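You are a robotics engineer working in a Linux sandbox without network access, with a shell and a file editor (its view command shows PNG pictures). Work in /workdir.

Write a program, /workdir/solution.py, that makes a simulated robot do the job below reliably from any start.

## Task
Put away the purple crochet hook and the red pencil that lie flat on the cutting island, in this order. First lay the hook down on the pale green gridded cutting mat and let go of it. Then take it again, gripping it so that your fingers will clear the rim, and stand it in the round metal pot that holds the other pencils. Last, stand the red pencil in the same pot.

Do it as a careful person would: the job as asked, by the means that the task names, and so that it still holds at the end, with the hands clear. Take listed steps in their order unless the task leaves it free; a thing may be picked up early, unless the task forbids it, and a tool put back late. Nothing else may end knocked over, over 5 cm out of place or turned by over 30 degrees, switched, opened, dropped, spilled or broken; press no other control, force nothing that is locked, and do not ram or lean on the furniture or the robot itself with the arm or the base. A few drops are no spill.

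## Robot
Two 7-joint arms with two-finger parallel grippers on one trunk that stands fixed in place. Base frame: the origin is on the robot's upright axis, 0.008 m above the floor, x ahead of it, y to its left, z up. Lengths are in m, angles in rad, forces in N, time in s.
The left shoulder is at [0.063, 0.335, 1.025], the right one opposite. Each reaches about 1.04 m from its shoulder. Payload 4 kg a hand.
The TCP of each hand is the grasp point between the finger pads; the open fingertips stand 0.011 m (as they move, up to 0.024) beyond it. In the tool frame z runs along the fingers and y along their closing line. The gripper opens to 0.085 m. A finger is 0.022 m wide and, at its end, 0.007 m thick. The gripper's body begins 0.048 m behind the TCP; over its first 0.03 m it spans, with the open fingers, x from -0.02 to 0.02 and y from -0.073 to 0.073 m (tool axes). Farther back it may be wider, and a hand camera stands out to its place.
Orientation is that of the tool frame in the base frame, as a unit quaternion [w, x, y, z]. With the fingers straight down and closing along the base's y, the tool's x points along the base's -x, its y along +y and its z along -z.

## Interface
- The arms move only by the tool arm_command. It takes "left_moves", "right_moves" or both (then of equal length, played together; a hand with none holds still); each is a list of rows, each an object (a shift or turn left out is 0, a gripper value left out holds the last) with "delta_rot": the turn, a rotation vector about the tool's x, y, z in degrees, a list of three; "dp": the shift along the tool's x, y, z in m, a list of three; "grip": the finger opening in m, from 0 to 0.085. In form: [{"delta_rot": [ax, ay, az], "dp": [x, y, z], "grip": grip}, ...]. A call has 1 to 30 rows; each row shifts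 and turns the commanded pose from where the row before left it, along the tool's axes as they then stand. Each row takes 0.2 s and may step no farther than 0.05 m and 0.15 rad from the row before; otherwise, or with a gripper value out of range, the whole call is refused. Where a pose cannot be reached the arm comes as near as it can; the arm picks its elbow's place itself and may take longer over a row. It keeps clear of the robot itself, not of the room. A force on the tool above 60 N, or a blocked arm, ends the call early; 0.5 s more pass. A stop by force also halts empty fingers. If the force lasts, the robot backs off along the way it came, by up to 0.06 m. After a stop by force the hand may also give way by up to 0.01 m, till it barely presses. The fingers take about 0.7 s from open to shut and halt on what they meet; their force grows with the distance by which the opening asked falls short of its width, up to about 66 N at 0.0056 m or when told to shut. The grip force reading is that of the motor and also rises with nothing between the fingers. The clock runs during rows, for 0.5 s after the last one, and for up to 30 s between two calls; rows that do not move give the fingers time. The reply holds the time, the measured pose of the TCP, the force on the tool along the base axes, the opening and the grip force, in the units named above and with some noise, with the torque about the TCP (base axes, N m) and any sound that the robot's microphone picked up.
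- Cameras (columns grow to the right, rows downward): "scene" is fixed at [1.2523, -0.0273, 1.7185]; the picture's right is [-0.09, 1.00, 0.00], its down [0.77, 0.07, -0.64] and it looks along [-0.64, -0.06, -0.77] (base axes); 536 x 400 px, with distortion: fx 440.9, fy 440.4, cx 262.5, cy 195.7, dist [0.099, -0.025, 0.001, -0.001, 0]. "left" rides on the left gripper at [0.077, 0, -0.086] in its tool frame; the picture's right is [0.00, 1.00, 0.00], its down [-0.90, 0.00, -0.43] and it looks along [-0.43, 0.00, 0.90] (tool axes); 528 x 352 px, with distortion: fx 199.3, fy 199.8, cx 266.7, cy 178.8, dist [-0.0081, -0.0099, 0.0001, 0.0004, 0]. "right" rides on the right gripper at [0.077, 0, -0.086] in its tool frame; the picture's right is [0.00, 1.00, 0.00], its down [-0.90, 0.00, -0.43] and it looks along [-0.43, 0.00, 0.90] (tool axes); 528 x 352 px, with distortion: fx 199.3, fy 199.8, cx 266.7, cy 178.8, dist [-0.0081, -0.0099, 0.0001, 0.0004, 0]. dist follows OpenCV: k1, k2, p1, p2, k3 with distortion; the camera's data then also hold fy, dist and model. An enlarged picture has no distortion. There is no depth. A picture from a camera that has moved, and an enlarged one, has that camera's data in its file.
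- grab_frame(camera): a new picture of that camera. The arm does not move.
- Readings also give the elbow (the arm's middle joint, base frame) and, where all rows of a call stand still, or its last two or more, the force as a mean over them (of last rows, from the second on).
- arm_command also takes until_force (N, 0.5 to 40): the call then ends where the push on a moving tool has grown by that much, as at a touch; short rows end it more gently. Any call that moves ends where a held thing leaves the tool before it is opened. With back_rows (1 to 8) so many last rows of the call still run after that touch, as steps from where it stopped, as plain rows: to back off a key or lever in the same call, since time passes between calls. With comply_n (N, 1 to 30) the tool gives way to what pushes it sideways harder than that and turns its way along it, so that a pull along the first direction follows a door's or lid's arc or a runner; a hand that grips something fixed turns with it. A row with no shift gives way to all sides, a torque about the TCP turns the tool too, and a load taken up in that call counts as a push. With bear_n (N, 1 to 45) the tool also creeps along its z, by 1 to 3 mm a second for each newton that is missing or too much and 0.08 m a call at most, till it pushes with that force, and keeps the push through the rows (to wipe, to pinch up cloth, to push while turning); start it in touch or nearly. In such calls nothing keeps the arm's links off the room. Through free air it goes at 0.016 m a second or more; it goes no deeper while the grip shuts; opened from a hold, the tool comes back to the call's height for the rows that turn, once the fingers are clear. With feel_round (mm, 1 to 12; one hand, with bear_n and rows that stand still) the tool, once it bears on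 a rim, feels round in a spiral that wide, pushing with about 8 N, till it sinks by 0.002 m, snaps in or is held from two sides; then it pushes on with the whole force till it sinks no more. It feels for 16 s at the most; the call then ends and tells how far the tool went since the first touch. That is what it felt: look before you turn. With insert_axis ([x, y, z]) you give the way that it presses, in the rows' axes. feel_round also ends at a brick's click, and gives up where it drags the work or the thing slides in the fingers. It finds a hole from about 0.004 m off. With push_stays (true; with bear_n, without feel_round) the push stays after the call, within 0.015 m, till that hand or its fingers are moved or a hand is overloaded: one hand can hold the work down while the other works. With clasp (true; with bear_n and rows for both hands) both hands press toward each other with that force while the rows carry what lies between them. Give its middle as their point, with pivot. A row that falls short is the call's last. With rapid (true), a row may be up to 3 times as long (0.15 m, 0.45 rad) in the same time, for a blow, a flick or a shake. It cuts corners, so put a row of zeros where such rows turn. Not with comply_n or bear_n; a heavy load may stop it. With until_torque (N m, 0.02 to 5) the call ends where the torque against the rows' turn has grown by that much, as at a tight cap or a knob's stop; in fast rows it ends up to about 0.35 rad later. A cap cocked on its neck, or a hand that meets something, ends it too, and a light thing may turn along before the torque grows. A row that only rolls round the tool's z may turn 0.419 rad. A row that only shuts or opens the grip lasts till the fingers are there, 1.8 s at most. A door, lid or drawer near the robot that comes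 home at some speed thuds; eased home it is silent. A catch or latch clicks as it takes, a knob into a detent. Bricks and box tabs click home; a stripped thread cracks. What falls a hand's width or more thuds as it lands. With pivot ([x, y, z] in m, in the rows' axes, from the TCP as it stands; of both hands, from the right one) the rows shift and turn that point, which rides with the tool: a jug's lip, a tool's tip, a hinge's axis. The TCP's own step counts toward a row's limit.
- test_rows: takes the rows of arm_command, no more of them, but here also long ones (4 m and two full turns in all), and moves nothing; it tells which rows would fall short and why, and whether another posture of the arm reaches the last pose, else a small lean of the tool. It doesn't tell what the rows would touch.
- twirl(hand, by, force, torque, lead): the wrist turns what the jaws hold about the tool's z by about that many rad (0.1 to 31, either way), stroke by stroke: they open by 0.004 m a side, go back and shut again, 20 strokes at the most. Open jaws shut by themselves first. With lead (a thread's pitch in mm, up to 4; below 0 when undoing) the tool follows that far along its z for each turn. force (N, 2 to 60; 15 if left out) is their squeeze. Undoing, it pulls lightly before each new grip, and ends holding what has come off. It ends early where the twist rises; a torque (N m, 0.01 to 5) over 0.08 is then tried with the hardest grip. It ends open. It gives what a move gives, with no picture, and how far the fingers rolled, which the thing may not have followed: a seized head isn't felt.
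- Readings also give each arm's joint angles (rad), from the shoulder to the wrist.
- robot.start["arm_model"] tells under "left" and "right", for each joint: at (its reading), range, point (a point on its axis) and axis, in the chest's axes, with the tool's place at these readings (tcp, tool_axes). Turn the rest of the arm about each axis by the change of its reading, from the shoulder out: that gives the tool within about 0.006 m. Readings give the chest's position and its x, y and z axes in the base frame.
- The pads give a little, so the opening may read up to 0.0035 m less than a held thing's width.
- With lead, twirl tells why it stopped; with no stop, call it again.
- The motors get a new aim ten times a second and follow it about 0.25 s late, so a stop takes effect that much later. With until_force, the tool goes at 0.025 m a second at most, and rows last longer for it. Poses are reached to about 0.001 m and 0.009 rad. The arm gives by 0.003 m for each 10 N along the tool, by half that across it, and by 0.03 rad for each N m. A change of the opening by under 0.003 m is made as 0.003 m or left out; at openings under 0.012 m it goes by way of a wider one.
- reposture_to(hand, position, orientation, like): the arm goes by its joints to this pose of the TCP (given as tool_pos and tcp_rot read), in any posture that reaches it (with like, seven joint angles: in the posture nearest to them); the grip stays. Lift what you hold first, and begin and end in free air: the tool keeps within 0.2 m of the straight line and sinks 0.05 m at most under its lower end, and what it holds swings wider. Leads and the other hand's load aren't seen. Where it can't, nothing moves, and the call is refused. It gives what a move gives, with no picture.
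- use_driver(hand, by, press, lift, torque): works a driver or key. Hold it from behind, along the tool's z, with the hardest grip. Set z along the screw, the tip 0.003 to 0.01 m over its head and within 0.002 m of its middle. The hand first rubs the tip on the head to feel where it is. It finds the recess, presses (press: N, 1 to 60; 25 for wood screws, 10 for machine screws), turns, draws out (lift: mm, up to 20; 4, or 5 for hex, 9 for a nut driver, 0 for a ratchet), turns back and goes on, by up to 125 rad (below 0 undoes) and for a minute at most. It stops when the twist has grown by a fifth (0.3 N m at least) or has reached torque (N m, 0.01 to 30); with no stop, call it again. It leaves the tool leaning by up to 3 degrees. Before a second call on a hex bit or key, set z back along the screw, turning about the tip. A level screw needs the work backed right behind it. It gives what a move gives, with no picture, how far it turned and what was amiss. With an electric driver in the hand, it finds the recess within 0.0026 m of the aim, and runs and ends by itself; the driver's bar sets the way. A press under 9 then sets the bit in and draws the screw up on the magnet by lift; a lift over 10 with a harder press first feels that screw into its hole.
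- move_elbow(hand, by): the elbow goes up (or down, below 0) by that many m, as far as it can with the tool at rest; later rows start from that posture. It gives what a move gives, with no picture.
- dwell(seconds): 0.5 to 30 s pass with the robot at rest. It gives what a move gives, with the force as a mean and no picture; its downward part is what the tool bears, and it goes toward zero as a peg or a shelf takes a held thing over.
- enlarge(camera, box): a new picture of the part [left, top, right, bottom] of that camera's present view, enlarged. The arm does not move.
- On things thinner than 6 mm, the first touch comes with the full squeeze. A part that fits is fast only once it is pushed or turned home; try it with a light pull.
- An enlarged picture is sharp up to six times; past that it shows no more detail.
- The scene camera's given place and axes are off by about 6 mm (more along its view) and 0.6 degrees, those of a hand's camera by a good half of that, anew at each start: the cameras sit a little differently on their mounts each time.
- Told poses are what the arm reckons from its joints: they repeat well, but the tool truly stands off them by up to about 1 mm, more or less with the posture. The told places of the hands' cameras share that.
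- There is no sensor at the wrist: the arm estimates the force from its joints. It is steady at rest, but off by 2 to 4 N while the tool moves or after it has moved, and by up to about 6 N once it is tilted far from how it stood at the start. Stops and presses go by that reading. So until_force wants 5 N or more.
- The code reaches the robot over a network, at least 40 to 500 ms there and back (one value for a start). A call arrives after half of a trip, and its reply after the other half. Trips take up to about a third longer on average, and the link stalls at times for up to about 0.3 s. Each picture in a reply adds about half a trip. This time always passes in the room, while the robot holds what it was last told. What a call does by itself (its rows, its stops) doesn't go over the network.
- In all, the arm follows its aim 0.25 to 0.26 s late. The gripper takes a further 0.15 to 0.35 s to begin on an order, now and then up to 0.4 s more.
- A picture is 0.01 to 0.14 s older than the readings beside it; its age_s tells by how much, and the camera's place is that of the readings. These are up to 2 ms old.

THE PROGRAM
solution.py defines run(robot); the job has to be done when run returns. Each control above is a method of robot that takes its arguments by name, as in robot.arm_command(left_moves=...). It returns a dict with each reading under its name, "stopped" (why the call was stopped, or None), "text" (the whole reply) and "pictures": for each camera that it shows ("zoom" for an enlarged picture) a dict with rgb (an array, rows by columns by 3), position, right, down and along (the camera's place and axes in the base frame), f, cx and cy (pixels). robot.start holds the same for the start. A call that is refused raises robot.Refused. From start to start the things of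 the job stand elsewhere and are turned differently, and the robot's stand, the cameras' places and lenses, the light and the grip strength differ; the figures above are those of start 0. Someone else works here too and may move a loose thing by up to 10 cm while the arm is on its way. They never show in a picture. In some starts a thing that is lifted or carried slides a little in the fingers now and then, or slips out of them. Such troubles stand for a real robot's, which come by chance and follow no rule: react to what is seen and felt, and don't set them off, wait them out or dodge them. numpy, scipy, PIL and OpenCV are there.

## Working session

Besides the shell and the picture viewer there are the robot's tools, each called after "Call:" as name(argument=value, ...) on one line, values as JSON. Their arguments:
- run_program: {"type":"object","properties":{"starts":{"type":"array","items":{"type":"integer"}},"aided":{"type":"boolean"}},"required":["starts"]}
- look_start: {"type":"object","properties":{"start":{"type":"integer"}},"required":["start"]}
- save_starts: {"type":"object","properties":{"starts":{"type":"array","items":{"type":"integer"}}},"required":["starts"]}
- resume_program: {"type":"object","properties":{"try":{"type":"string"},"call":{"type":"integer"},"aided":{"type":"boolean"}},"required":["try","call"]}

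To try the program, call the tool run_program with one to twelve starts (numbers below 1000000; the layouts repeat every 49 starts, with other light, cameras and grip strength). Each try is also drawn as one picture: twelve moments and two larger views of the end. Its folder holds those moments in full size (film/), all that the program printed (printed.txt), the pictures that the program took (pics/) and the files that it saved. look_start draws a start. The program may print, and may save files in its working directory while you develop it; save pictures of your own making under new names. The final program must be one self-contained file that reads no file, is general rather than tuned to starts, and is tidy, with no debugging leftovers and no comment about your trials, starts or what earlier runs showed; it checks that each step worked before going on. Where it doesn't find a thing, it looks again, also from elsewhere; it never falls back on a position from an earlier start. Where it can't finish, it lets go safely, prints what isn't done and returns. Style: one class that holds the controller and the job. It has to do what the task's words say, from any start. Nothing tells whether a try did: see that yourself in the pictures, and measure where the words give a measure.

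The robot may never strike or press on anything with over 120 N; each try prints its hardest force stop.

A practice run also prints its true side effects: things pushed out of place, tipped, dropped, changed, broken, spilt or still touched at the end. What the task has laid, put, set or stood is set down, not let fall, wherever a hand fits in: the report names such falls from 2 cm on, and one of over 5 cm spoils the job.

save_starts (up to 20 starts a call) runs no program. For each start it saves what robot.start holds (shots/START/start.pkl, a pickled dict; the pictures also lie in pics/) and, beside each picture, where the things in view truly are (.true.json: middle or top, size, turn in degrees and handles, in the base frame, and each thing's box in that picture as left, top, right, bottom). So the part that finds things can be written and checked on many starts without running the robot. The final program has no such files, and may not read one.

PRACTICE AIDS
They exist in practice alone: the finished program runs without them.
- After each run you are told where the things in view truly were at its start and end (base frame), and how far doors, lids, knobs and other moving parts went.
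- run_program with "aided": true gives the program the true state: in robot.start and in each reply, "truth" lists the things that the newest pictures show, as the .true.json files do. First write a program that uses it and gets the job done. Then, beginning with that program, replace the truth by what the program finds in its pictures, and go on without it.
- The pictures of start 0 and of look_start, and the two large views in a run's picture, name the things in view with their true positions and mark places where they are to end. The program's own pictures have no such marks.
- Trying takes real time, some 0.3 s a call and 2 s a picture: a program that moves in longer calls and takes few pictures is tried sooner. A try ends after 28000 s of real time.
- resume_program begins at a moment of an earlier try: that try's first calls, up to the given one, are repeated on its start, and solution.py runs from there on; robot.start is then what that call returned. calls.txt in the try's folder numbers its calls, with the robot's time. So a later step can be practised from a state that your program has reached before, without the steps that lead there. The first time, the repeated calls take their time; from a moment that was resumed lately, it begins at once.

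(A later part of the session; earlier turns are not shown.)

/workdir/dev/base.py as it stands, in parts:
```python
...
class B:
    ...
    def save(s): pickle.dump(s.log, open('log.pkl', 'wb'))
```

View /workdir/runs/065_start283764/film.png

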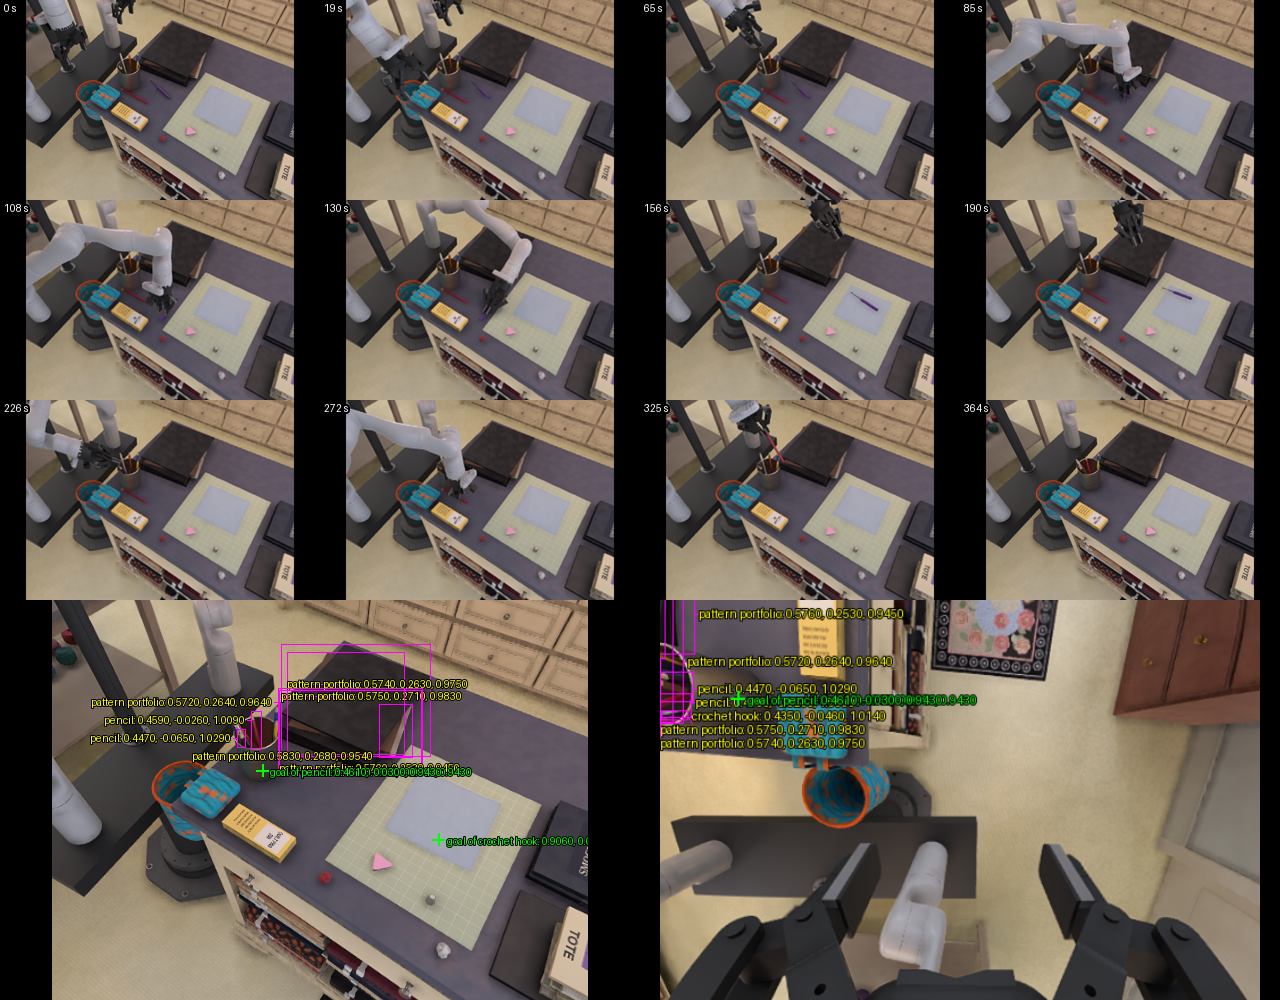

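```bash
cd /workdir && ls runs/065_start283764/pics | tail -40; ls runs/065_start283764/film; cat src/a_head.py src/b_move.py
```

```text
141_zoom.json
141_zoom.png
149_zoom.json
149_zoom.png
157_zoom.json
157_zoom.png
159_zoom.json
159_zoom.png
163_zoom.json
163_zoom.png
165_zoom.json
165_zoom.png
170_zoom.json
170_zoom.png
185_zoom.json
185_zoom.png
190_zoom.json
190_zoom.png
201_zoom.json
201_zoom.png
202_zoom.json
202_zoom.png
209_zoom.json
209_zoom.png
212_zoom.json
212_zoom.png
214_zoom.json
214_zoom.png
216_zoom.json
216_zoom.png
217_zoom.json
217_zoom.png
221_zoom.json
221_zoom.png
224_zoom.json
224_zoom.png
226_zoom.json
226_zoom.png
228_zoom.json
228_zoom.png
00_0s.png
01_19s.png
02_65s.png
03_85s.png
04_108s.png
05_130s.png
06_156s.png
07_190s.png
08_226s.png
09_272s.png
10_325s.png
11_364s.png
"""Put away a crochet hook and a red pencil.

The hand cameras survey the island. The hook is laid on the bare cutting mat and
let go. It is taken again near its tip with the hand leaning far over, swung
upright, and set down butt first in a gap between the pencils in the pot, with
the fingers above the rim. The red pencil follows it into the pot. A rod that
lies so that its tip can't be taken is first laid down another way round.
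"""
from collections import namedtuple
from contextlib import suppress
from itertools import product

import cv2
import numpy as np
from scipy import ndimage
from scipy.spatial import cKDTree
from scipy.spatial.transform import Rotation

# A rod's length, the length, width and height of its coloured body from the butt on, the width
# of the neck beyond that, the share of its lean that may be sideways without it rocking on its
# butt when let go, and how far from the butt it can be gripped.
Rod = namedtuple("Rod", "length body width height neck sideways reaches")
# A grasp: the hand, the rod, the pinched point in the tool frame, its distance from the butt,
# the turn of the camera's side from the rod's way (0 or pi), the hand's lean along the rod, and
# the small angle by which the rod veers toward one finger.
Grasp = namedtuple("Grasp", "hand name point reach turn pitch veer", defaults=[0.0])
# A picture in log colour, the pixels that the own gripper doesn't hide, and the camera matrix.
View = namedtuple("View", "image valid matrix")

RODS = {"hook": Rod(0.146, 0.090, 0.012, 0.011, 0.006, 0.2, (0.014, 0.03, 0.05, 0.072, 0.135)),
        "pencil": Rod(0.160, 0.145, 0.009, 0.008, 0.006, 0.6, (0.014, 0.04, 0.075, 0.11, 0.141))}
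POT_RADIUS, POT_HEIGHT, POT_FLOOR, PENCIL_FEET, PENCIL_TOPS = 0.052, 0.120, 0.004, 0.0245, 0.195
MAT_THICKNESS, RIM_MARGIN, PENCIL_LEAN, WORST_SAG = 0.003, 0.007, 0.15, 0.5

HANDS = {"left": 1, "right": -1}
UP = np.array([0.0, 0.0, 1.0])
CAMERA = np.array([0.077, 0.0, -0.086])
UPPER_ARM, FOREARM, WRIST = 0.421, 0.314, 0.309
USUAL_POSTURE = [0.0, 0.0, 0.0, 1.3, 0.0, 1.3, 0.0]
ELBOW_SWIVELS = np.radians([0, -50, 45, 90])[:, None]
FINGERTIP, HALF_FINGER, WIDE_OPEN = 0.024, 0.011, 0.085
EYE_HEIGHT, LONGEST_SPAN = 1.34, 0.729
HOVER, PLAY, PAD_LIFT = 0.035, 0.016, 0.001
STEP_COST, WORST_COST, MOST_STEPS, MOST_TROUBLES = 7.0, 400.0, 60, 18

# The map of the work area in front of the robot.
MAP_CORNER, MAP_SHAPE, CELL = np.array([0.2, -0.7]), (260, 350), 0.004


class Trouble(Exception):
    """A step did not work out. Its weight is how much of the job's patience that uses up."""

    def __init__(self, reason, weight=1):
        super().__init__(reason)
        self.weight = weight


def way(heading):
    """The level unit vectors of headings."""
    return np.stack([np.cos(heading), np.sin(heading), np.zeros_like(heading, float)], -1)


def bearing(vector):
    return np.arctan2(vector[..., 1], vector[..., 0])


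def wrap(angle):
    return (angle + np.pi) % (2 * np.pi) - np.pi


def norm(vector):
    return np.linalg.norm(vector, axis=-1)


def dot(a, b):
    return np.sum(a * b, -1)


def excess(value, start, scale):
    """A cost that sets in where value passes start and is 1 one scale farther on."""
    return np.maximum((value - start) / scale, 0) ** 2


def middle(values):
    """The median along the first axis of the values that are known."""
    return np.ma.median(np.ma.masked_invalid(values), axis=0).filled(np.nan)


def tool_axes(angles):
    """Tool axes, as columns, for heading, pitch and roll. The camera's side faces the heading,
    the fingers swing that way by pitch from straight down, and the hand leans left by roll."""
    heading, pitch, roll = angles[..., 0], angles[..., 1:2], angles[..., 2:]
    ahead, top = way(heading), np.cos(roll) * UP + np.sin(roll) * way(heading + np.pi / 2)
    x, z = np.cos(pitch) * ahead + np.sin(pitch) * top, np.sin(pitch) * ahead - np.cos(pitch) * top
    return np.stack([x, np.cross(z, x), z], -1)


def tool_pose(tcp, axes):
    """Poses: the place of the TCP followed by heading, pitch and roll."""
    heading = bearing(axes[..., 1]) + np.pi / 2
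    pitch = np.arctan2(dot(axes[..., 2], way(heading)), dot(axes[..., 0], way(heading)))
    return np.concatenate([tcp, np.stack([heading, pitch, np.arcsin(axes[..., 2, 1])], -1)], -1)


def camera_pose(eye, heading, pitch):
    """The pose that puts a hand's camera at a place."""
    angles = np.array([heading, pitch, 0.0])
    return np.r_[eye - tool_axes(angles) @ CAMERA, angles]


def raised(poses, height):
    return poses + np.array([0, 0, height, 0, 0, 0])


def tipping(heading, angle):
    """Rotation matrices that tip what is upright by an angle toward a heading."""
    turns = np.asarray(angle)[..., None] * way(heading + np.pi / 2)
    return Rotation.from_rotvec(turns.reshape(-1, 3)).as_matrix().reshape(*turns.shape, 3)


def rod_in_hand(grasp):
    """The butt and the direction of a held rod in the tool frame."""
    axis = np.cos(grasp.turn) * np.array([np.cos(grasp.pitch), grasp.veer, np.sin(grasp.pitch)])
    return grasp.point - grasp.reach * axis, axis


def thickness(grasp):
    rod = RODS[grasp.name]
    return rod.width if grasp.reach < rod.body else rod.neck


def along_rod(place, distances):
    """Points on a rod whose place is its butt followed by its heading and its slope."""
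    ahead = np.cos(place[4]) * way(place[3]) + np.sin(place[4]) * UP
    return place[:3] + np.asarray(distances)[..., None] * ahead


def swung(place, reach, angle):
    """The place of a rod that is turned level about a point so far from its butt."""
    turned = place + [0, 0, 0, angle, 0]
    return np.r_[place[:3] + along_rod(place, reach) - along_rod(turned, reach), turned[3:]]


def project(matrix, points):
    seen = points @ matrix[:, :3].T + matrix[:, 3]
    return seen[..., :2] / np.maximum(seen[..., 2:], 1e-6)


def sample(image, pixels):
    """The values of an image at a two-dimensional array of pixels; zero outside it."""
    pixels = np.clip(pixels, -9, 9999).astype(np.float32)
    return cv2.remap(image, pixels[..., 0], pixels[..., 1], cv2.INTER_LINEAR)


def disc(radius):
    return cv2.getStructuringElement(cv2.MORPH_ELLIPSE, (2 * radius + 1, 2 * radius + 1))


def hand_spheres(opening):
    """Spheres (x, y, z, radius) in the tool frame that fill out the gripper and the wrist."""
    back = np.sqrt(0.0572 ** 2 - (opening / 2 - 0.005) ** 2) - 0.0572
    pad, spheres = opening / 2, []
    joint, knuckle = np.array([pad + 0.026, back - 0.028]), np.array([0.054 + 0.1 * opening, 1.5 * back - 0.064])
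    for side, face in product((-1, 1), (-1, 1)):
        spheres += [(face * 0.007, side * (pad + 0.0035), back + 0.020, 0.0045),
                    (face * 0.005, side * (pad + 0.007), back + 0.010, 0.0075),
                    (face * 0.005, side * (pad + 0.007), back - 0.003, 0.0075),
                    (face * 0.006, side * joint[0], joint[1], 0.008)]
        spheres += [(face * 0.012, side * ((pad + 0.009) * (1 - t) + 0.013 * t),
                     (back - 0.019) * (1 - t) - 0.077 * t, 0.008) for t in (0, 0.3, 0.6)]
    for side in (-1, 1):
        spheres += [(0, side * y, z, 0.013) for y, z in ((joint + knuckle) / 2, knuckle, (0.04, -0.08))]
        spheres += [(0, side * 0.014, -0.088, 0.028), (0.06, side * 0.024, -0.16, 0.026)]
    spheres += [(0, 0, -0.11, 0.039), (0, 0, -0.135, 0.04), (-0.043, 0, -0.097, 0.019), (-0.043, 0, -0.116, 0.019),
                (0.084, 0, -0.10, 0.024), (0.055, 0, -0.112, 0.014), (0, 0, -WRIST, 0.058)]
    spheres += [(0, 0, z, 0.046) for z in (-0.165, -0.2, -0.235, -0.27)]
    return np.array(spheres)


def rod_spheres(grasp):
    """Spheres in the tool frame that fill out a held rod, from its butt to its tip."""
    (butt, axis), rod = rod_in_hand(grasp), RODS[grasp.name]
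    along = np.linspace(0.004, rod.length - 0.002, 20)
    return np.c_[butt + along[:, None] * axis, np.where(along < rod.body, rod.width, rod.neck) / 2]


class Job:
    """The controller and the job."""

    def __init__(self, robot):
        self.robot, self.reading, self.random = robot, robot.start, np.random.default_rng(0)
        chest, model = np.array(robot.start["chest position"]), robot.start["arm_model"]
        self.shoulders = {hand: chest + np.array(model[hand]["point"][0]) * [1, 1, 0] for hand in HANDS}
        self.mount = {hand: np.zeros(3) for hand in HANDS}
        self.top = self.relief = self.field = self.mat = self.bare = self.free = self.room = self.astray = None
        self.pot = self.glimpse = self.stems = self.taken = self.held = self.spots = self.outlook = None
        self.lying, self.last_seen, self.standing, self.missed, self.felt = {}, {}, set(), [], []
        self.pencils, self.awaits_mat, self.laid = [], {"hook"}, set()
        self.mapped = self.inspected = False

    # ------------------------------------------------------------------ moving

    def frame(self, hand, reading=None):
        """The place and the axes of a tool."""
        reading = reading or self.reading
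        turn = Rotation.from_quat(np.roll(reading[hand + "_tcp_rot"], -1))
        return np.array(reading[hand + "_tool_pos"]), turn.as_matrix()

    def pose(self, hand):
        return self.unwound(hand, tool_pose(*self.frame(hand)))

    def opening(self, hand):
        return self.reading[hand + "_grip_width"]

    def span(self, hand, poses):
        """From the shoulder to the wrist."""
        return poses[..., :3] - WRIST * tool_axes(poses[..., 3:])[..., 2] - self.shoulders[hand]

    def unwound(self, hand, poses):
        """The same poses, with headings within half a turn of the way the arm points."""
        outward, poses = bearing(self.span(hand, poses)), np.array(poses)
        poses[..., 3] = outward + wrap(poses[..., 3] - outward)
        return poses

    def within_reach(self, hand, poses):
        """The poses, drawn toward the shoulder where the arm is too short for them."""
        span, poses = self.span(hand, poses), np.array(poses)
        poses[..., :3] -= span * np.maximum(1 - LONGEST_SPAN / norm(span), 0)[..., None]
        return poses

    def rows(self, hand, poses, stride, swing):
        """The rows that lead a hand through poses, in steps of at most stride (m) and swing (rad)."""
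        corners = np.vstack([self.pose(hand), self.unwound(hand, poses)])
        moves = np.diff(corners, axis=0)
        sizes = np.maximum(norm(moves[:, :3]) / stride, np.abs(moves[:, 3:]).sum(1) / swing)
        marks = np.r_[0, np.cumsum(sizes + 1e-9)]
        at = np.linspace(0, marks[-1], int(marks[-1]) + 2)
        poses = np.stack([np.interp(at, marks, column) for column in corners.T], -1)
        axes = tool_axes(poses[:, 3:])
        back = axes[:-1].transpose(0, 2, 1)
        shifts = np.einsum("nij,nj->ni", back, np.diff(poses[:, :3], axis=0))
        turns = np.degrees(Rotation.from_matrix(back @ axes[1:]).as_rotvec())
        return [{"dp": shift.tolist(), "delta_rot": turn.tolist()} for shift, turn in zip(shifts, turns)]

    def follow(self, paths, stride=0.03, **options):
        """Lead hands through their poses together, as far as they reach. Returns what stopped them, or None."""
        rows = {hand: self.rows(hand, poses, stride, min(4 * stride, 0.13)) for hand, poses in paths.items()}
        count = max(map(len, rows.values()))
        for first in range(0, count, 30):
            moves = {hand + "_moves": (series + [{}] * count)[first:min(first + 30, count)]
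                     for hand, series in rows.items()}
            self.reading = self.robot.arm_command(**moves, **options)
            if self.reading["stopped"] or "out of reach" in self.reading["text"]:
                break
        return self.reading["stopped"]

    def can_follow(self, hand, poses, stride):
        """Whether an arm can go through poses from the posture that it is in."""
        rows = self.rows(hand, poses, stride, 6 * stride)[:30]
        return "every row is in reach" in self.robot.test_rows(**{hand + "_moves": rows})["text"]

    def go(self, hand, poses, stride=0.02, **options):
        """Lead a hand through poses and make sure that it is at the last."""
        goal = np.atleast_2d(poses)[-1]
        for _ in range(2):
            stopped = self.follow({hand: poses}, stride, **options)
            if stopped:
                raise Trouble(stopped)
            miss = self.pose(hand) - self.unwound(hand, goal)
            miss = max(norm(miss[:3]), 0.1 * norm(miss[3:]))
            if not 0.0012 < miss < 0.01:
                break
            poses = goal
        if miss > max(0.004, stride / 4):
            self.missed.append((hand, goal))
            raise Trouble(f"the {hand} arm fell short of its goal")

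    def travel(self, hand, goal, opening=None):
        """Take a hand to a pose by a clear route, with the other hand out of the way."""
        for other in set(HANDS) - {hand}:
            self.park(other)
        if not self.held:
            self.untangle(hand)
        if opening:
            self.grip(hand, opening)
        self.go_round(hand, goal)

    def untangle(self, hand):
        """Give an arm with a flipped wrist or a wound-up shoulder its usual posture again, high up."""
        joints = self.reading[hand + "_joint angles"]
        if joints[5] < 0 or abs(joints[0]) > 1.25 + max(joints[1], 0):
            with suppress(Trouble, self.robot.Refused):
                self.go_round(hand, np.array([0.5, 0.42 * HANDS[hand], EYE_HEIGHT + 0.03, 0, 0.9, 0]))
                self.reading = self.robot.reposture_to(hand=hand, position=self.reading[hand + "_tool_pos"],
                                                       orientation=self.reading[hand + "_tcp_rot"], like=USUAL_POSTURE)

    def park(self, hand):
        rest = camera_pose(np.array([0.38, 0.42 * HANDS[hand], EYE_HEIGHT + 0.02]), 0, 0.2)
        if norm(self.pose(hand) - rest) > 0.03:
            self.go_round(hand, rest)

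    def go_round(self, hand, goal):
        for boldness in (1, 1.5, 2):
            route = self.plan_route(hand, goal, boldness)
            if route is not None and self.can_follow(hand, route, 0.06):
                return self.go(hand, route, 0.03)
        self.missed.append((hand, goal))
        raise Trouble(f"the {hand} arm has no clear way to its goal")

    def grip(self, hand, opening):
        if abs(opening - self.opening(hand)) > 0.002:
            self.reading = self.robot.arm_command(**{hand + "_moves": [{"grip": float(opening)}]})

    def touch(self, hand, height, beyond):
        """Lower a hand gently to a height or somewhat beyond. Returns whether it met something.
        The force reading is rough, so a stop that comes early is put to the test once more."""
        goal = raised(self.pose(hand), height - beyond - self.pose(hand)[2])
        for _ in range(2):
            stopped = self.follow({hand: goal}, 0.0015, until_force=6)
            if stopped and "force" not in stopped:
                raise Trouble(stopped)
            if self.pose(hand)[2] < height + 0.004:
                break
        return bool(stopped) or self.pose(hand)[2] > goal[2] + 0.0025
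```

```bash
cd /workdir && ls runs/065_start283764/pics | grep png | tr '\n' ' '; python3 - <<'E'
from PIL import Image, ImageDraw
import glob
fs=sorted(glob.glob('runs/065_start283764/pics/*zoom.png'))[-13:]
W=420
im=Image.new('RGB',(W*4,330*4))
for i,f in enumerate(fs+['runs/065_start283764/film/10_325s.png','runs/065_start283764/film/11_364s.png']):
    a=Image.open(f).convert('RGB'); a.thumbnail((W,330)); ImageDraw.Draw(a).text((3,3),f.split('/')[-1],fill='yellow')
    im.paste(a,(W*(i%4),330*(i//4)))
im.save('view/fail283764.png')
E
sed -n 135,180p runs/065_start283764/calls.txt
```

```text
000_left.png 000_right.png 000_scene.png 004_zoom.png 005_zoom.png 007_zoom.png 008_zoom.png 011_zoom.png 012_zoom.png 014_zoom.png 015_zoom.png 018_zoom.png 019_zoom.png 021_zoom.png 022_zoom.png 023_zoom.png 031_zoom.png 033_zoom.png 036_zoom.png 039_zoom.png 046_zoom.png 063_zoom.png 073_zoom.png 087_zoom.png 089_zoom.png 093_zoom.png 095_zoom.png 101_zoom.png 115_zoom.png 117_zoom.png 119_zoom.png 121_zoom.png 126_zoom.png 140_zoom.png 141_zoom.png 149_zoom.png 157_zoom.png 159_zoom.png 163_zoom.png 165_zoom.png 170_zoom.png 185_zoom.png 190_zoom.png 201_zoom.png 202_zoom.png 209_zoom.png 212_zoom.png 214_zoom.png 216_zoom.png 217_zoom.png 221_zoom.png 224_zoom.png 226_zoom.png 228_zoom.png 135 256.1 s arm_command
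136 257.1 s arm_command
137 257.2 s enlarge
138 258.9 s arm_command
139 259.1 s enlarge
140 267.7 s arm_command
141 268.0 s test_rows
142 271.9 s arm_command
143 272.1 s enlarge
144 273.8 s arm_command
145 276.6 s arm_command
146 277.5 s arm_command
147 279.0 s arm_command
148 280.7 s arm_command
149 281.2 s test_rows
150 285.7 s arm_command
151 287.1 s arm_command
152 290.3 s arm_command
153 291.2 s arm_command
154 292.7 s arm_command
155 295.0 s arm_command
156 295.9 s arm_command
157 296.1 s enlarge
158 303.1 s test_rows
159 306.6 s arm_command
160 307.5 s arm_command
161 307.8 s enlarge
162 309.9 s arm_command
163 313.5 s arm_command
164 314.4 s arm_command
165 315.9 s arm_command
166 317.4 s arm_command
167 318.4 s test_rows
168 325.1 s arm_command
169 328.8 s arm_command
170 329.0 s test_rows
171 329.2 s enlarge
172 329.6 s enlarge
173 330.7 s test_rows
174 331.9 s arm_command
175 333.2 s arm_command
176 333.6 s test_rows
177 340.1 s arm_command
178 342.0 s arm_command
179 342.2 s enlarge
180 343.7 s arm_command
```

View /workdir/view/fail283764.png

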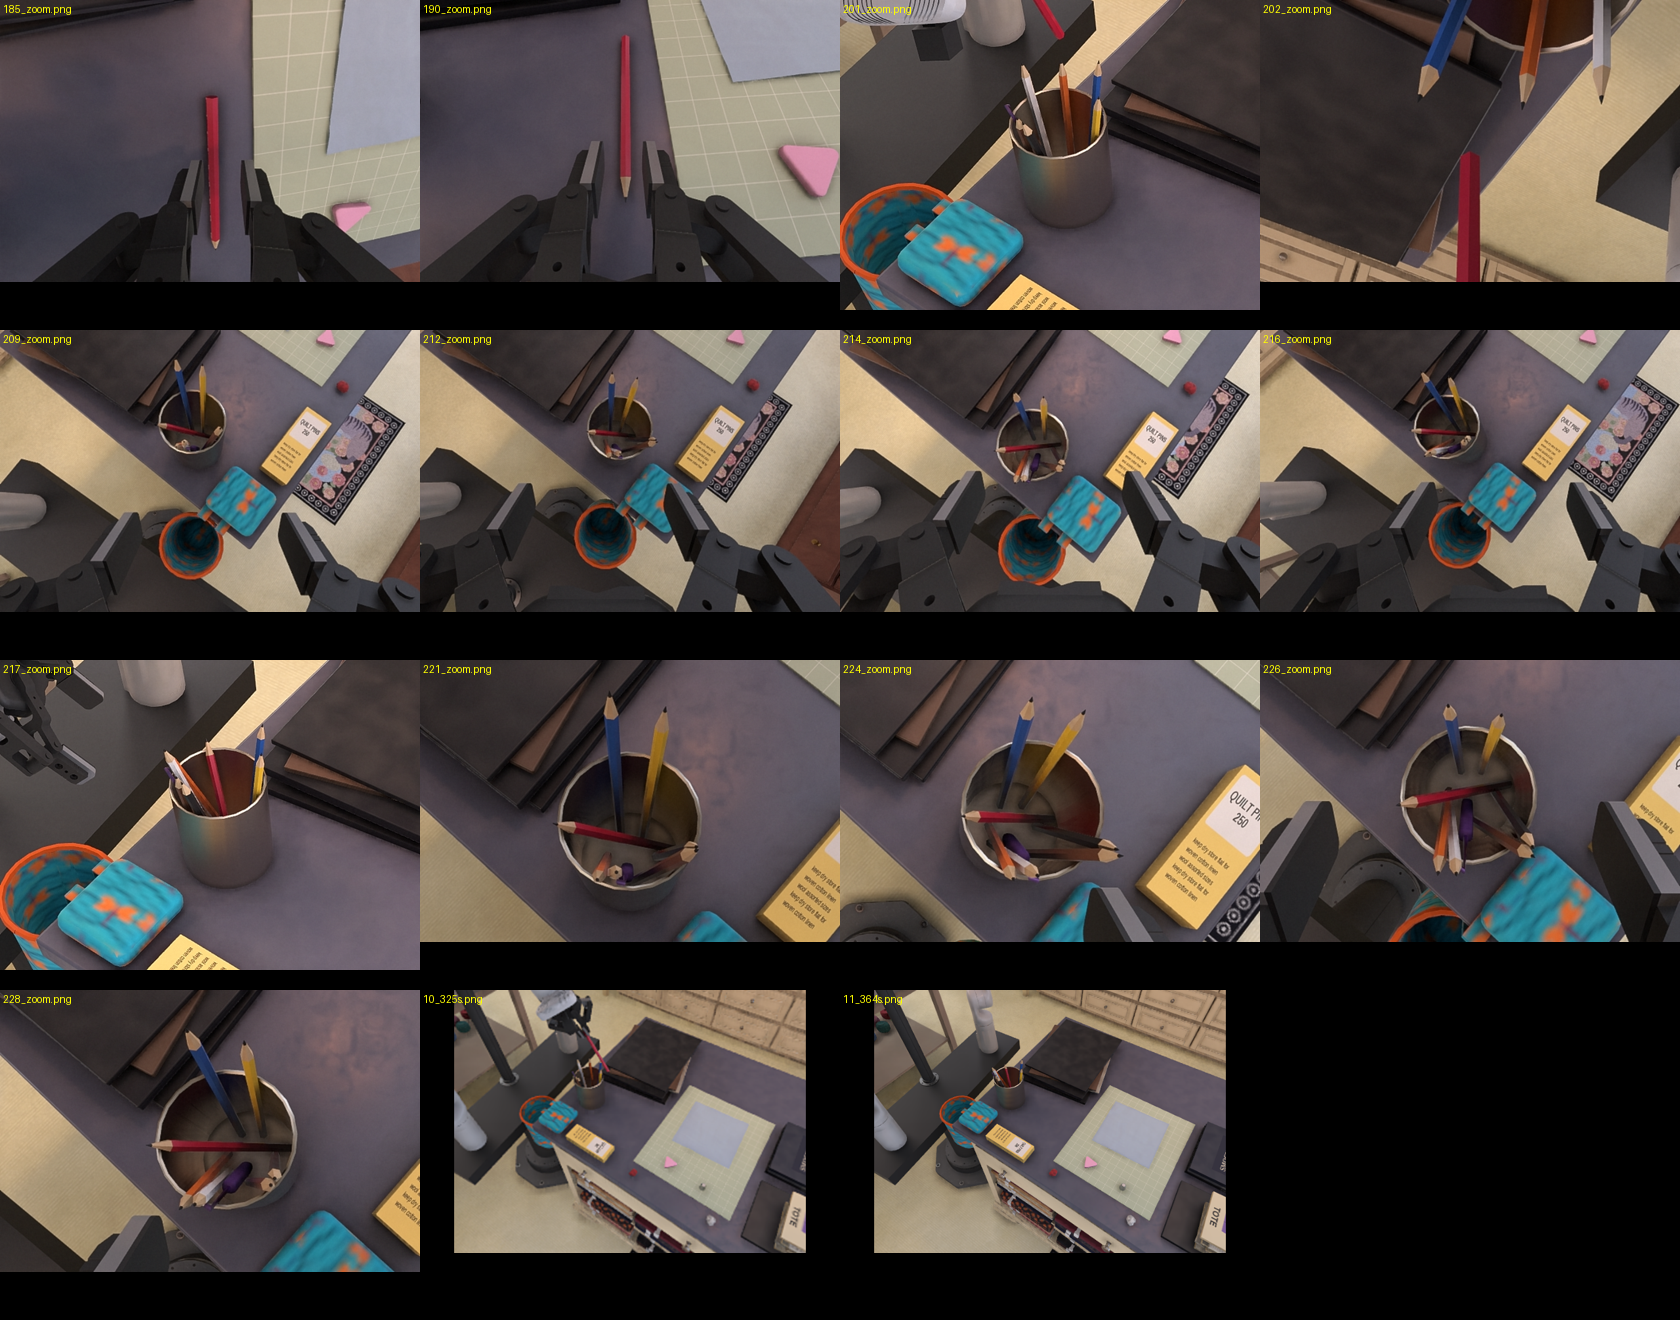

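```bash
cd /workdir && cat src/d_plan.py; cat dev/debug.py
```

```text
    # ------------------------------------------------------------------ planning

    def map_gaps(self, without=None):
        """Set the field of distances from what lies on the island, leaving one rod out."""
        relief = self.relief.copy()
        for name, place in self.lying.items():
            line = along_rod(place, np.arange(0, RODS[name].length, 0.001))[:, None]
            strip = line + np.arange(-0.024, 0.025, 0.002)[:, None] * way(place[3] + np.pi / 2)
            if name != without:
                np.maximum.at(relief, self.cells(strip[:, 11:14]), strip[:, 11:14, 2] - self.top + 0.005)
            elif line[..., 2].min() > self.top + 0.02:
                np.minimum.at(relief, self.cells(strip), strip[..., 2] - self.top - 0.014)
        heights = np.arange(0, 0.2, CELL)[:, None, None]
        self.field = (ndimage.distance_transform_edt(heights >= relief) * CELL).astype(np.float32)

    def gaps(self, points, entering=False):
        """The distances of points from the pot and from other things. The room in and over the pot,
        as far as its pencils stick out, counts as free only for a hand that is entering."""
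        height = points[..., 2] - self.top
        level = np.clip(np.rint(height / CELL), 0, len(self.field) - 1).astype(int)
        gaps = self.field[(level, *self.cells(points))] + np.maximum(height - level * CELL, 0)
        if self.pot is None:
            return gaps
        out, over = norm(points[..., :2] - self.pot[:2]) - POT_RADIUS, np.maximum(height - POT_HEIGHT, 0)
        if entering:
            return np.minimum(gaps, np.hypot(out, over) - RIM_MARGIN)
        return np.minimum(gaps, np.maximum(out - PENCIL_LEAN * over, height - PENCIL_TOPS))

    @staticmethod
    def spheres(opening, grasp=None):
        """The spheres that fill out a hand and the rod in it."""
        return hand_spheres(opening) if grasp is None else np.vstack([hand_spheres(opening), rod_spheres(grasp)])

    def cost(self, hand, poses, spheres, room=0.012, least=0.0, floor=-1.0, entering=False):
        """How bad poses are for nearing the arm's limits, or for leaving less than room (or, far worse,
        less than least) between the arm and other things or a level floor that high over the top."""
        axes, span = tool_axes(poses[..., 3:]), self.span(hand, poses)
        length = norm(span)
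        unit = span / length[..., None]
        along = np.minimum((length ** 2 + UPPER_ARM ** 2 - FOREARM ** 2) / (2 * length), UPPER_ARM)[..., None]
        left = np.sqrt(UPPER_ARM ** 2 - along ** 2) * way(bearing(span) + np.pi / 2)
        forearms = ((along * unit - span)[..., None, :] + np.cos(ELBOW_SWIVELS) * np.cross(unit, left)[..., None, :]
                    + HANDS[hand] * np.sin(ELBOW_SWIVELS) * left[..., None, :])
        bend = np.arccos(np.clip(-dot(forearms[..., 0, :], axes[..., 2]) / norm(forearms[..., 0, :]), -1, 1))
        twist = np.abs(wrap(poses[..., 3] - bearing(span)))
        costs = (excess(length, 0.69, 0.02) + excess(length, LONGEST_SPAN, 0.0004) + excess(-length, -0.38, 0.03)
                 + excess(bend, 1.75, 0.07) + excess(twist, 2.35, 0.12) + (twist / np.pi) ** 2
                 + excess(-norm(span[..., :2]), -0.25, 0.03))
        for side, pose in self.missed:
            apart = norm(poses[..., :3] - pose[:3]) + 0.15 * norm(wrap(poses[..., 3:] - pose[3:]))
            costs = costs + (side == hand) * excess(-apart, -0.08, 0.02)
        fit, shares = costs < WORST_COST, np.array([0.25, 0.5, 0.75, 1.0])
        centres = [poses[fit][:, None, :3] + spheres[:, :3] @ axes[fit].transpose(0, 2, 1)]
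        centres += [self.shoulders[hand] + span[fit][:, None] + share * forearms[fit] for share in shares]
        centres = np.concatenate(centres, 1)
        radii = np.r_[spheres[:, 3], np.repeat(0.05 + 0.015 * shares, len(ELBOW_SWIVELS))]
        gaps = np.minimum(self.gaps(centres, entering), centres[..., 2] - self.top - floor) - radii
        gap = np.ones(costs.shape)
        gap[fit] = gaps.min(1, initial=1)
        return costs + excess(-gap, -room, room / 3) + excess(-gap, -least, 0.001)

    def carrying_cost(self, grasp, poses):
        """How bad poses are for having a rod high up, off the open top, or where its free end would
        sweep or drag something along if it sagged."""
        butt, axis = rod_in_hand(grasp)
        rod = np.linspace(butt, butt + RODS[grasp.name].length * axis, 9) @ tool_axes(poses[..., 3:]).swapaxes(-1, -2)
        sagged = poses[..., None, :3] + rod - WORST_SAG * norm(rod[..., :2])[..., None] * UP
        clear = np.maximum(self.room[self.cells(sagged)], sagged[..., 2] - self.top)
        centre = poses[..., :3] + rod.mean(-2)
        fall = np.minimum(centre[..., 2] - self.top, 0.18)
        return (excess(self.astray[self.cells(centre)] + 0.15 * fall, 0, 0.02) + (fall / 0.08) ** 2
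                + excess(-self.gaps(sagged).min(-1), -0.02, 0.003) + excess(-clear.min(-1), -0.012, 0.002))

    def plan_route(self, hand, goal, boldness):
        """The poses of a smooth route to a goal that keeps well clear of things; or None."""
        ends = np.array([self.pose(hand), self.unwound(hand, goal)])
        held = self.held if self.held and self.held.hand == hand else None
        spheres = self.spheres(self.opening(hand), held)
        t = (1 - np.cos(np.linspace(0, np.pi, 32)))[:, None] / 2
        blend = np.hstack([(1 - t) ** 3, 3 * t * (1 - t) ** 2, 3 * t ** 2 * (1 - t), t ** 3])
        distance = min(norm(ends[1] - ends[0]), 0.3)
        mean = raised(np.array([[0.8, 0.2], [0.2, 0.8]]) @ ends, distance / 4)
        spread = np.array([0.3, 0.3, 0.3, 1.5, 1.2, 0.5]) * distance * boldness
        for _ in range(7):
            pulls = mean + spread * self.random.normal(size=(120, 2, 6)) * np.sign(np.arange(120))[:, None, None]
            routes = self.within_reach(hand, blend[:, ::3] @ ends + blend[:, 1:3] @ pulls)
            moves = np.diff(routes, axis=1)
            lengths = norm(moves[..., :3]) + 0.1 * norm(moves[..., 3:])
            least = np.minimum(0.35 * norm(routes[:, 1:, None, :3] - ends[:, :3]).min(-1), 0.02)
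            costs = self.cost(hand, routes[:, 1:], spheres, room=0.045, least=least, floor=0.012)
            costs += (routes[:, 1:, 5] / 0.3) ** 2
            if held:
                costs = 2 * costs + self.carrying_cost(held, routes[:, 1:])
            order = np.argsort(dot(lengths, costs + 4))
            mean, spread = pulls[order[:12]].mean(0), 0.7 * pulls[order[:12]].std(0) + 0.3 * spread
        route = routes[order[0]]
        costs = self.cost(hand, route, spheres)
        return route[1:] if costs.max() <= max(costs[0], costs[-1]) + 30 else None

    def find_rests(self, rod):
        """For places all round the rim on which a rod may lean: a place for its foot that is roomy and
        keeps it too steep to skid, the way from there to the rim, and the cost of resting there."""
        outward, steps = way(np.radians(np.arange(0, 360, 10))), np.arange(-0.02, 0.021, 0.002)
        widest = PENCIL_FEET - rod.width
        places = np.array([(x, y, 0) for x, y in product(steps, steps) if np.hypot(x, y) < widest])
        feet, rims = self.pot + places + POT_FLOOR * UP, self.pot + 0.045 * outward + POT_HEIGHT * UP
        straying = excess(norm(places - (widest - 0.0015) * outward[:, None]), 0, 0.0025)
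        gaps = self.stems.query(np.linspace(feet, rims[:, None], 12))[0]
        best = np.argmin(straying + excess(-gaps, -0.016, 0.0012).mean(0), 1)
        crowding = excess(-self.stems.query(rims + 0.01 * UP)[0], -0.03, 0.007)
        return feet[best], rims - feet[best], straying[np.arange(len(rims)), best] + crowding

    def stem_gaps(self, poses, spheres):
        """How far spheres that ride with a hand stay from the axes of what stands in the pot."""
        centres = poses[..., None, :3] + spheres[:, :3] @ tool_axes(poses[..., 3:]).swapaxes(-1, -2)
        return self.stems.query(centres, distance_upper_bound=0.08)[0] - spheres[:, 3]

    def plan_entry(self, grasp):
        """The cost and the poses of the best way to stand a rod, butt down, in the pot, leaning so that
        it tips a little way, best straight toward the hand, to rest on the rim between the pencils."""
        if grasp.reach < POT_HEIGHT or grasp.pitch < 0.5 or not grasp.turn:
            return np.inf, None
        hand, rod = grasp.hand, RODS[grasp.name]
        feet, rises, costs = self.find_rests(rod)
        options = np.meshgrid(np.arange(len(feet)), [0, 0.003, 0.006], np.radians(np.arange(0, 360, 10)))
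        rest, short, heading = (option.ravel() for option in options)
        lean = np.arccos(rises[:, 2] / norm(rises))[rest] - (0.75 * rod.width + short) / POT_HEIGHT
        upright = tool_axes(np.c_[heading, np.tile([grasp.pitch - np.pi / 2, -grasp.veer], (len(heading), 1))])
        homeward, spheres = bearing(self.shoulders[hand] - self.pot), hand_spheres(thickness(grasp) + PLAY / 2)
        butt, shaft = rod_in_hand(grasp)[0], rod_spheres(grasp)

        def poses(which, slant, out, back):
            toward = bearing(rises[rest[which]])
            foot = feet[rest[which]] + back * tipping(toward, lean[which]) @ UP + out * (PENCIL_TOPS + 0.02 - back) * UP
            axes = tipping(homeward, slant * out) @ tipping(toward, lean[which] * (1 - out)) @ upright[which]
            return tool_pose(foot - axes @ butt, axes)

        def rate(stances):
            hand_gap = np.min(self.stem_gaps(stances, spheres), -1)
            rod_gap = np.min(self.stem_gaps(stances, shaft) + np.linspace(0.003, 0, len(shaft)), -1)
            return (self.cost(hand, stances, spheres, least=-0.003, entering=True) + excess(-rod_gap, -0.015, 0.0025)
                    + excess(-rod_gap, -0.01, 0.0008) + excess(-hand_gap, -0.019, 0.0015))

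        askew = bearing(rises[rest]) - heading
        costs = costs[rest] + excess(short, 0, 0.002) + excess(rod.width / rod.body - lean, -0.08, 0.02)
        costs += excess(np.abs(np.sin(askew)), rod.sideways, 0.07) + 25 * (np.cos(askew) < 0)
        if self.held:
            costs += 0.5 * np.abs(self.unwound(hand, poses(slice(None), 0, 1, 0))[:, 3] - self.pose(hand)[3])
        best = np.argsort(costs + rate(poses(slice(None), 0, 0, 0)))[:60]
        paths = np.stack([np.stack([poses(best, slant, out, back) for out in np.linspace(1, 0, 13) ** 1.3]
                                   + [poses(best, 0, 0, part * back) for part in (0.75, 0.5, 0.25, 0)], 1)
                          for slant, back in product((0, 0.2, 0.4), (0.02, 0.08))])
        along = rate(paths)
        costs = costs[best] + along.max(-1) + along.mean(-1)
        return costs.min(), paths[np.unravel_index(np.argmin(costs), costs.shape)]

    @staticmethod
    def grasps(name):
        """The ways to grip a rod that lies flat, with the fingertips just off the ground, in which
        the hand doesn't hide the rod from its camera on the way down."""
        rod, found = RODS[name], []
        pitches = np.radians([-25, -12, 0, 10, 20, 30, 40, 50, 60])
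        for hand, reach, turn, pitch in product(HANDS, rod.reaches, (0, np.pi), pitches):
            ahead, up = np.array([np.cos(pitch), 0, np.sin(pitch)]), np.array([np.sin(pitch), 0, -np.cos(pitch)])
            corner = np.array([-HALF_FINGER * np.clip(pitch / 0.3, -1, 1), 0, FINGERTIP])
            low = HALF_FINGER * abs(np.sin(pitch)) + FINGERTIP * np.cos(pitch) + PAD_LIFT
            point = (corner @ ahead) * ahead + (rod.height / 2 - low) * up
            sight = point + np.cos(turn) * (rod.body / 2 - reach) * ahead - HOVER * up - CAMERA
            if np.arctan2(-sight[0], sight[2]) < 1.02:
                found.append(Grasp(hand, name, point, reach, turn, pitch))
        return found

    @staticmethod
    def poses_at(grasp, places, rolls):
        """The poses in which a grasp has its rod at places, each a butt, a heading and a slope."""
        pitch = grasp.pitch + places[..., 4] * np.cos(grasp.turn)
        angles = np.stack(np.broadcast_arrays(places[..., 3] + grasp.turn, pitch, rolls), -1)
        return np.concatenate([places[..., :3] - tool_axes(angles) @ rod_in_hand(grasp)[0], angles], -1)

    def rate_places(self, grasp, places, laying):
        """The costs of taking a rod from places, or of laying it there, and the best roll for each."""
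        rolls = np.radians([0, -10, 10, -20, 20] if laying else [0, -4, 4, -8, 8])
        poses = self.poses_at(grasp, places[:, None], rolls)
        spheres = self.spheres(thickness(grasp) + PLAY, grasp if laying else None)
        costs = self.cost(grasp.hand, poses, spheres) + excess(np.abs(rolls), 0, 0.15 if laying else 0.04)
        costs += excess(norm(self.span(grasp.hand, raised(poses, HOVER))), LONGEST_SPAN, 0.005)
        costs += excess(np.abs(poses[..., 4] - 0.3), 0.76, 0.02)
        return costs.min(1), rolls[costs.argmin(1)]

    @staticmethod
    def in_sight(grasp, poses, place):
        """The share of a lying rod's body that the camera sees past the fingers from above poses."""
        body = along_rod(place, np.linspace(0, RODS[grasp.name].body, 30))
        rays = (body - raised(poses, HOVER)[:, None, :3]) @ tool_axes(poses[:, 3:]) - CAMERA
        rays /= norm(rays)[..., None]
        spheres = hand_spheres(thickness(grasp) + PLAY)
        spheres = spheres[spheres[:, 2] > -0.09]
        return np.mean((norm(np.cross(rays[:, :, None], spheres[:, :3] - CAMERA)) - spheres[:, 3]).min(-1) > 0.0045, 1)

    def rate_taking(self, grasp):
        """The cost of taking a rod from where it lies, with the best roll and skew. Where room is
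        short, a skewed hand lets the rod swing into line with the fingers as they shut."""
        place, skews = self.lying[grasp.name], np.radians([0, -5, 5, -10, 10, -15, 15, -20, 20])
        places = np.array([swung(place, grasp.reach, skew) for skew in skews])
        costs, rolls = self.rate_places(grasp, places, False)
        lines = np.array([along_rod(other, np.linspace(0, RODS[grasp.name].length, 20)) for other in places])
        brushing = excess(-self.gaps(lines), -0.004, 0.002).sum(1)
        costs += excess(np.abs(skews), 0, 0.06) + np.maximum(brushing - brushing[0], 0)
        costs += excess(-self.in_sight(grasp, self.poses_at(grasp, places, rolls), place), -0.68, 0.02)
        best = np.argmin(costs)
        return costs[best], rolls[best], skews[best]

    def find_spots(self, name):
        """Places where a rod can lie flat and clear of things, and the cost of each."""
        rod = RODS[name]
        centres = MAP_CORNER + CELL * self.random.choice(np.argwhere(self.room > 0.014), 40000)
        headings = self.random.uniform(-np.pi, np.pi, len(centres))
        ahead = way(headings)[:, :2]
        lines = centres[:, None] + np.linspace(-0.5, 0.5, 21)[:, None] * rod.length * ahead[:, None]
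        least = self.room[self.cells(lines)].min(1)
        order = np.argsort(-least)[:np.sum(least > 0.014)]
        order = order[np.unique(np.rint(np.c_[centres / 0.05, headings / 0.4][order]), axis=0, return_index=True)[1]]
        heights = self.ground(centres[order]) + rod.height / 2
        places = np.c_[(centres - ahead * rod.length / 2)[order], heights, headings[order], 0 * heights]
        return places, excess(-least[order], -0.035, 0.007)

    def choose_grasp(self, name):
        """The grasp, roll and skew that lead into the pot at the least cost, by way of the mat where
        that is asked. Also sets the outlook: the cost of going on from each spot."""
        self.map_gaps(name)
        self.spots, crowding = self.find_spots(name)
        grasps = self.grasps(name)
        balance = np.array([((grasp.reach - RODS[name].body / 2) / 0.06) ** 2 + STEP_COST for grasp in grasps])
        take, lay = (np.array([self.rate_places(grasp, self.spots, laying)[0] for grasp in grasps])
                     for laying in (False, True))
        take += balance[:, None]
        holding = np.array([self.plan_entry(grasp)[0] for grasp in grasps])

        def outlook():
            return crowding + (take + holding[:, None]).min(0)

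        holding = np.minimum(holding, (lay + outlook()).min(1, initial=np.inf))
        self.outlook = outlook()
        if name in self.awaits_mat:
            on_mat = self.mat[self.cells(self.spots)]
            holding = (lay + self.outlook)[:, on_mat].min(1, initial=np.inf)
            self.outlook = np.where(on_mat, self.outlook, outlook())
        holding = np.minimum(holding, (lay + self.outlook).min(1, initial=np.inf))
        costs, rolls, skews = np.array([self.rate_taking(grasp) for grasp in grasps]).T
        best = np.argmin(costs + balance + holding)
        self.debug = costs[best], holding[best]
        if costs[best] + holding[best] > WORST_COST:
            self.mapped = False
            raise Trouble(f"there is no safe way to take the {name}", weight=3)
        return grasps[best], rolls[best], skews[best]


# ---- DEV ONLY ----
import pickle, time, traceback
np.set_printoptions(precision=4, suppress=True, linewidth=220)
import builtins
_out = open('dbg.txt', 'w')
def print(*a, **k): builtins.print(*a, file=_out, flush=True)
class Proxy:
    def __init__(s, r):
        s.r, s.start, s.Refused, s.log, s.seen, s.clock = r, r.start, r.Refused, [], {}, 0; s.tag = ''
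        s.note(r.start)
    def note(s, r):
        s.clock = r.get('clock', s.clock)
        for t in r.get('truth', []):
            n = t['name']
            if 'centre' not in t and n != 'cutting mat': continue
            if n == 'pencil' and abs(t['size'][2] - 0.16) < 0.001 and (t['tilt'] > 25 or 'pencil pot' in s.seen and 'white' in s.seen and norm(np.array(t['centre']) - s.seen['white']['centre']) > 0.012): n = 'red'
            if n == 'pencil' and abs(t['size'][2] - 0.16) < 0.001: n = 'white'
            if n in ('pencil', 'thread tangle', 'cutting mat') and 'centre' in t: continue
            old = s.seen.get(n)
            if old and 'centre' in t and 'centre' in old and norm(np.array(t['centre']) - old['centre']) > 0.004 and (n not in ('red', 'crochet hook') or not s.job.held and 'stand' not in s.tag and 'lay' not in s.tag) and 'portfolio' not in n and 'book' not in n and 'pattern' not in n:
                print('[%d %.0f] MOVED' % (len(s.log) + 1, s.clock), n, old['centre'], old.get('yaw'), '->', t['centre'], t.get('yaw'), t.get('tilt'), s.tag)
            s.seen[n] = t
    def __getattr__(s, name):
        f = getattr(s.r, name)
        def call(**k):
            r = f(**k); s.note(r)
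            s.log.append((name, {a: b for a, b in k.items() if 'moves' not in a}, r, getattr(s, 'tag', '')))
            return r
        return call
def _traced(name, show):
    f = getattr(Job, name)
    def g(self, *a, **k):
        t0 = time.process_time(); old = getattr(self.robot, 'tag', ''); self.robot.tag = old + '/' + name
        try: r = f(self, *a, **k)
        except Trouble as e:
            if not hasattr(e, 'told'): e.told = 1; print('[%d %.0f] !! %s: %s' % (len(self.robot.log), self.robot.clock, self.robot.tag, e), str(getattr(self, 'debug', ''))[:200].replace('\n', ' '))
            raise
        finally: self.robot.tag = old
        o = show(self, a, r)
        if o is not None: print('[%d %.0f] %s %s' % (len(self.robot.log), self.robot.clock, name, o))
        return r
    setattr(Job, name, g)
def _true(self, name):
    t = self.robot.seen.get('crochet hook' if name == 'hook' else 'red')
    return t and (np.array(t['centre']), np.radians(t['yaw'] + (90 if name == 'hook' else -90)), t['tilt'])
def _rod(self, a, r):
    if r is None: return a[0] + ' None %s' % (_true(self, a[0]),)
    o = '%s %s %s' % (a[0], r, np.round(self.debug, 2)); t = _true(self, a[0])
    if t:
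        e = r[:3] + way(r[3]) * RODS[a[0]].length / 2 - t[0]
        o += ' err al %.1f ac %.1f z %.1f an %.1f' % (1000 * e @ way(t[1]), 1000 * e @ way(t[1] + np.pi / 2), 1000 * e[2], np.degrees(wrap(r[3] - t[1])))
    return o
def _pot(self, a, r):
    t = self.robot.seen.get('pencil pot')
    return '%s %s %s' % (r, np.round(self.debug, 2), '' if r is None or not t else ((r + 0.06 * UP - t['centre']) * 1000).round(1))
def _st(self, h): return '%s F%s' % (self.pose(h).round(3), self.reading[h + '_contact_force'])
_traced('find_rod', _rod); _traced('find_pot', _pot)
def _hold(self, a, r):
    g = self.held; t = _true(self, g.name); o = None
    if t:
        tcp, ax = self.frame(g.hand); b, d = rod_in_hand(g); c = (t[0] - tcp) @ ax - (b + d * RODS[g.name].length / 2)
        o = '%s w%.4f centre err al %.1f ac %.1f y %.1f' % (g.name, self.opening(g.hand), 1000 * c @ d, 1000 * c @ np.cross(d, [0, 1, 0]), 1000 * c[1])
    return o if 'stand' in self.robot.tag or 'lay' in self.robot.tag else None
_traced('check_hold', _hold)
def _mh(self, a, r):
    g = self.taken; t = _true(self, g.name); self.robot.log[-1][2]['job'] = (tuple(g), self.frame(g.hand), self.opening(g.hand), t); o = ''
    if t:
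        tcp, ax = self.frame(g.hand); c = (t[0] - tcp) @ ax - g.point
        o = 'true swing %.1f' % np.degrees(np.arctan2(c[2], c[0]) - g.pitch)
    return '%s %s %s %s' % (g.name, r is not None, np.round(self.debug, 2), o)
_traced('measure_hold', _mh); _traced('glimpse_pot', lambda s, a, r: None)
def _conf(self, a, r):
    self.debug = self.debug[1:]; return _rod(self, a[1:], r)
_traced('confirm', _conf)
def _stand(self, a, r):
    for n, k in (('hook', 'crochet hook'), ('pencil', 'red')):
        t = self.robot.seen.get(k)
        if n in self.standing and t: print('   FINAL', n, ((np.array(t['centre']) - self.robot.seen['pencil pot']['centre']) * 1000).round(), 'span', round(t['foot_top_z'][1] - t['foot_top_z'][0], 3), t['tilt'])
_traced('inspect_pot', _stand)
_traced('find_pencils', lambda s, a, r: len(r)); _traced('find_shafts', lambda s, a, r: len(r))
_traced('find_standing', lambda s, a, r: '%s %.2f' % (a[0], s.debug) if s.debug > 0.3 else None)
_traced('choose_grasp', lambda s, a, r: '%s %s reach %.3f turn %.0f pitch %.0f roll %.0f skew %.0f %s' % (r[0].name, r[0].hand, r[0].reach, np.degrees(r[0].turn), np.degrees(r[0].pitch), np.degrees(r[1]), np.degrees(r[2]), np.round(s.debug, 1)))
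_traced('touch', lambda s, a, r: '%s %s' % (r, _st(s, a[0])) + (' %s %.1f' % ('dz' if s.robot.tag.endswith('stand') else 'over', 1000 * (s.pose(a[0])[2] - a[1]))))
_traced('pick', lambda s, a, r: None)
_traced('feel_top', lambda s, a, r: np.round(1000 * (np.array(s.felt) + 0.06 - s.robot.seen['pencil pot']['centre'][2]), 1))
_traced('untangle', lambda s, a, r: 'reposture %s' % s.reading[a[0] + '_joint angles'] if s.robot.log and s.robot.log[-1][0] == 'reposture_to' else None)
for _n in ('lay', 'recover', 'survey', 'stand', 'travel', 'locate'):
    if hasattr(Job, _n): _traced(_n, lambda s, a, r: None)
def run(robot):
    p = Proxy(robot); j = p.job = Job(p)
    try: j.run()
    except Exception: print(traceback.format_exc()); builtins.print(traceback.format_exc()[-300:])
    finally:
        keep = {k: v for k, v in j.__dict__.items() if k not in ('robot', 'field', 'held', 'taken')}
        pickle.dump((robot.start, p.log[:260], keep), open('log.pkl', 'wb'))
        print('END', p.clock, len(p.log), 'standing', j.standing, 'cpu', time.process_time())
_traced('plan_entry', lambda s, a, r: '%s cost %.1f' % (a[0].name, r[0]) if s.held else None)
```

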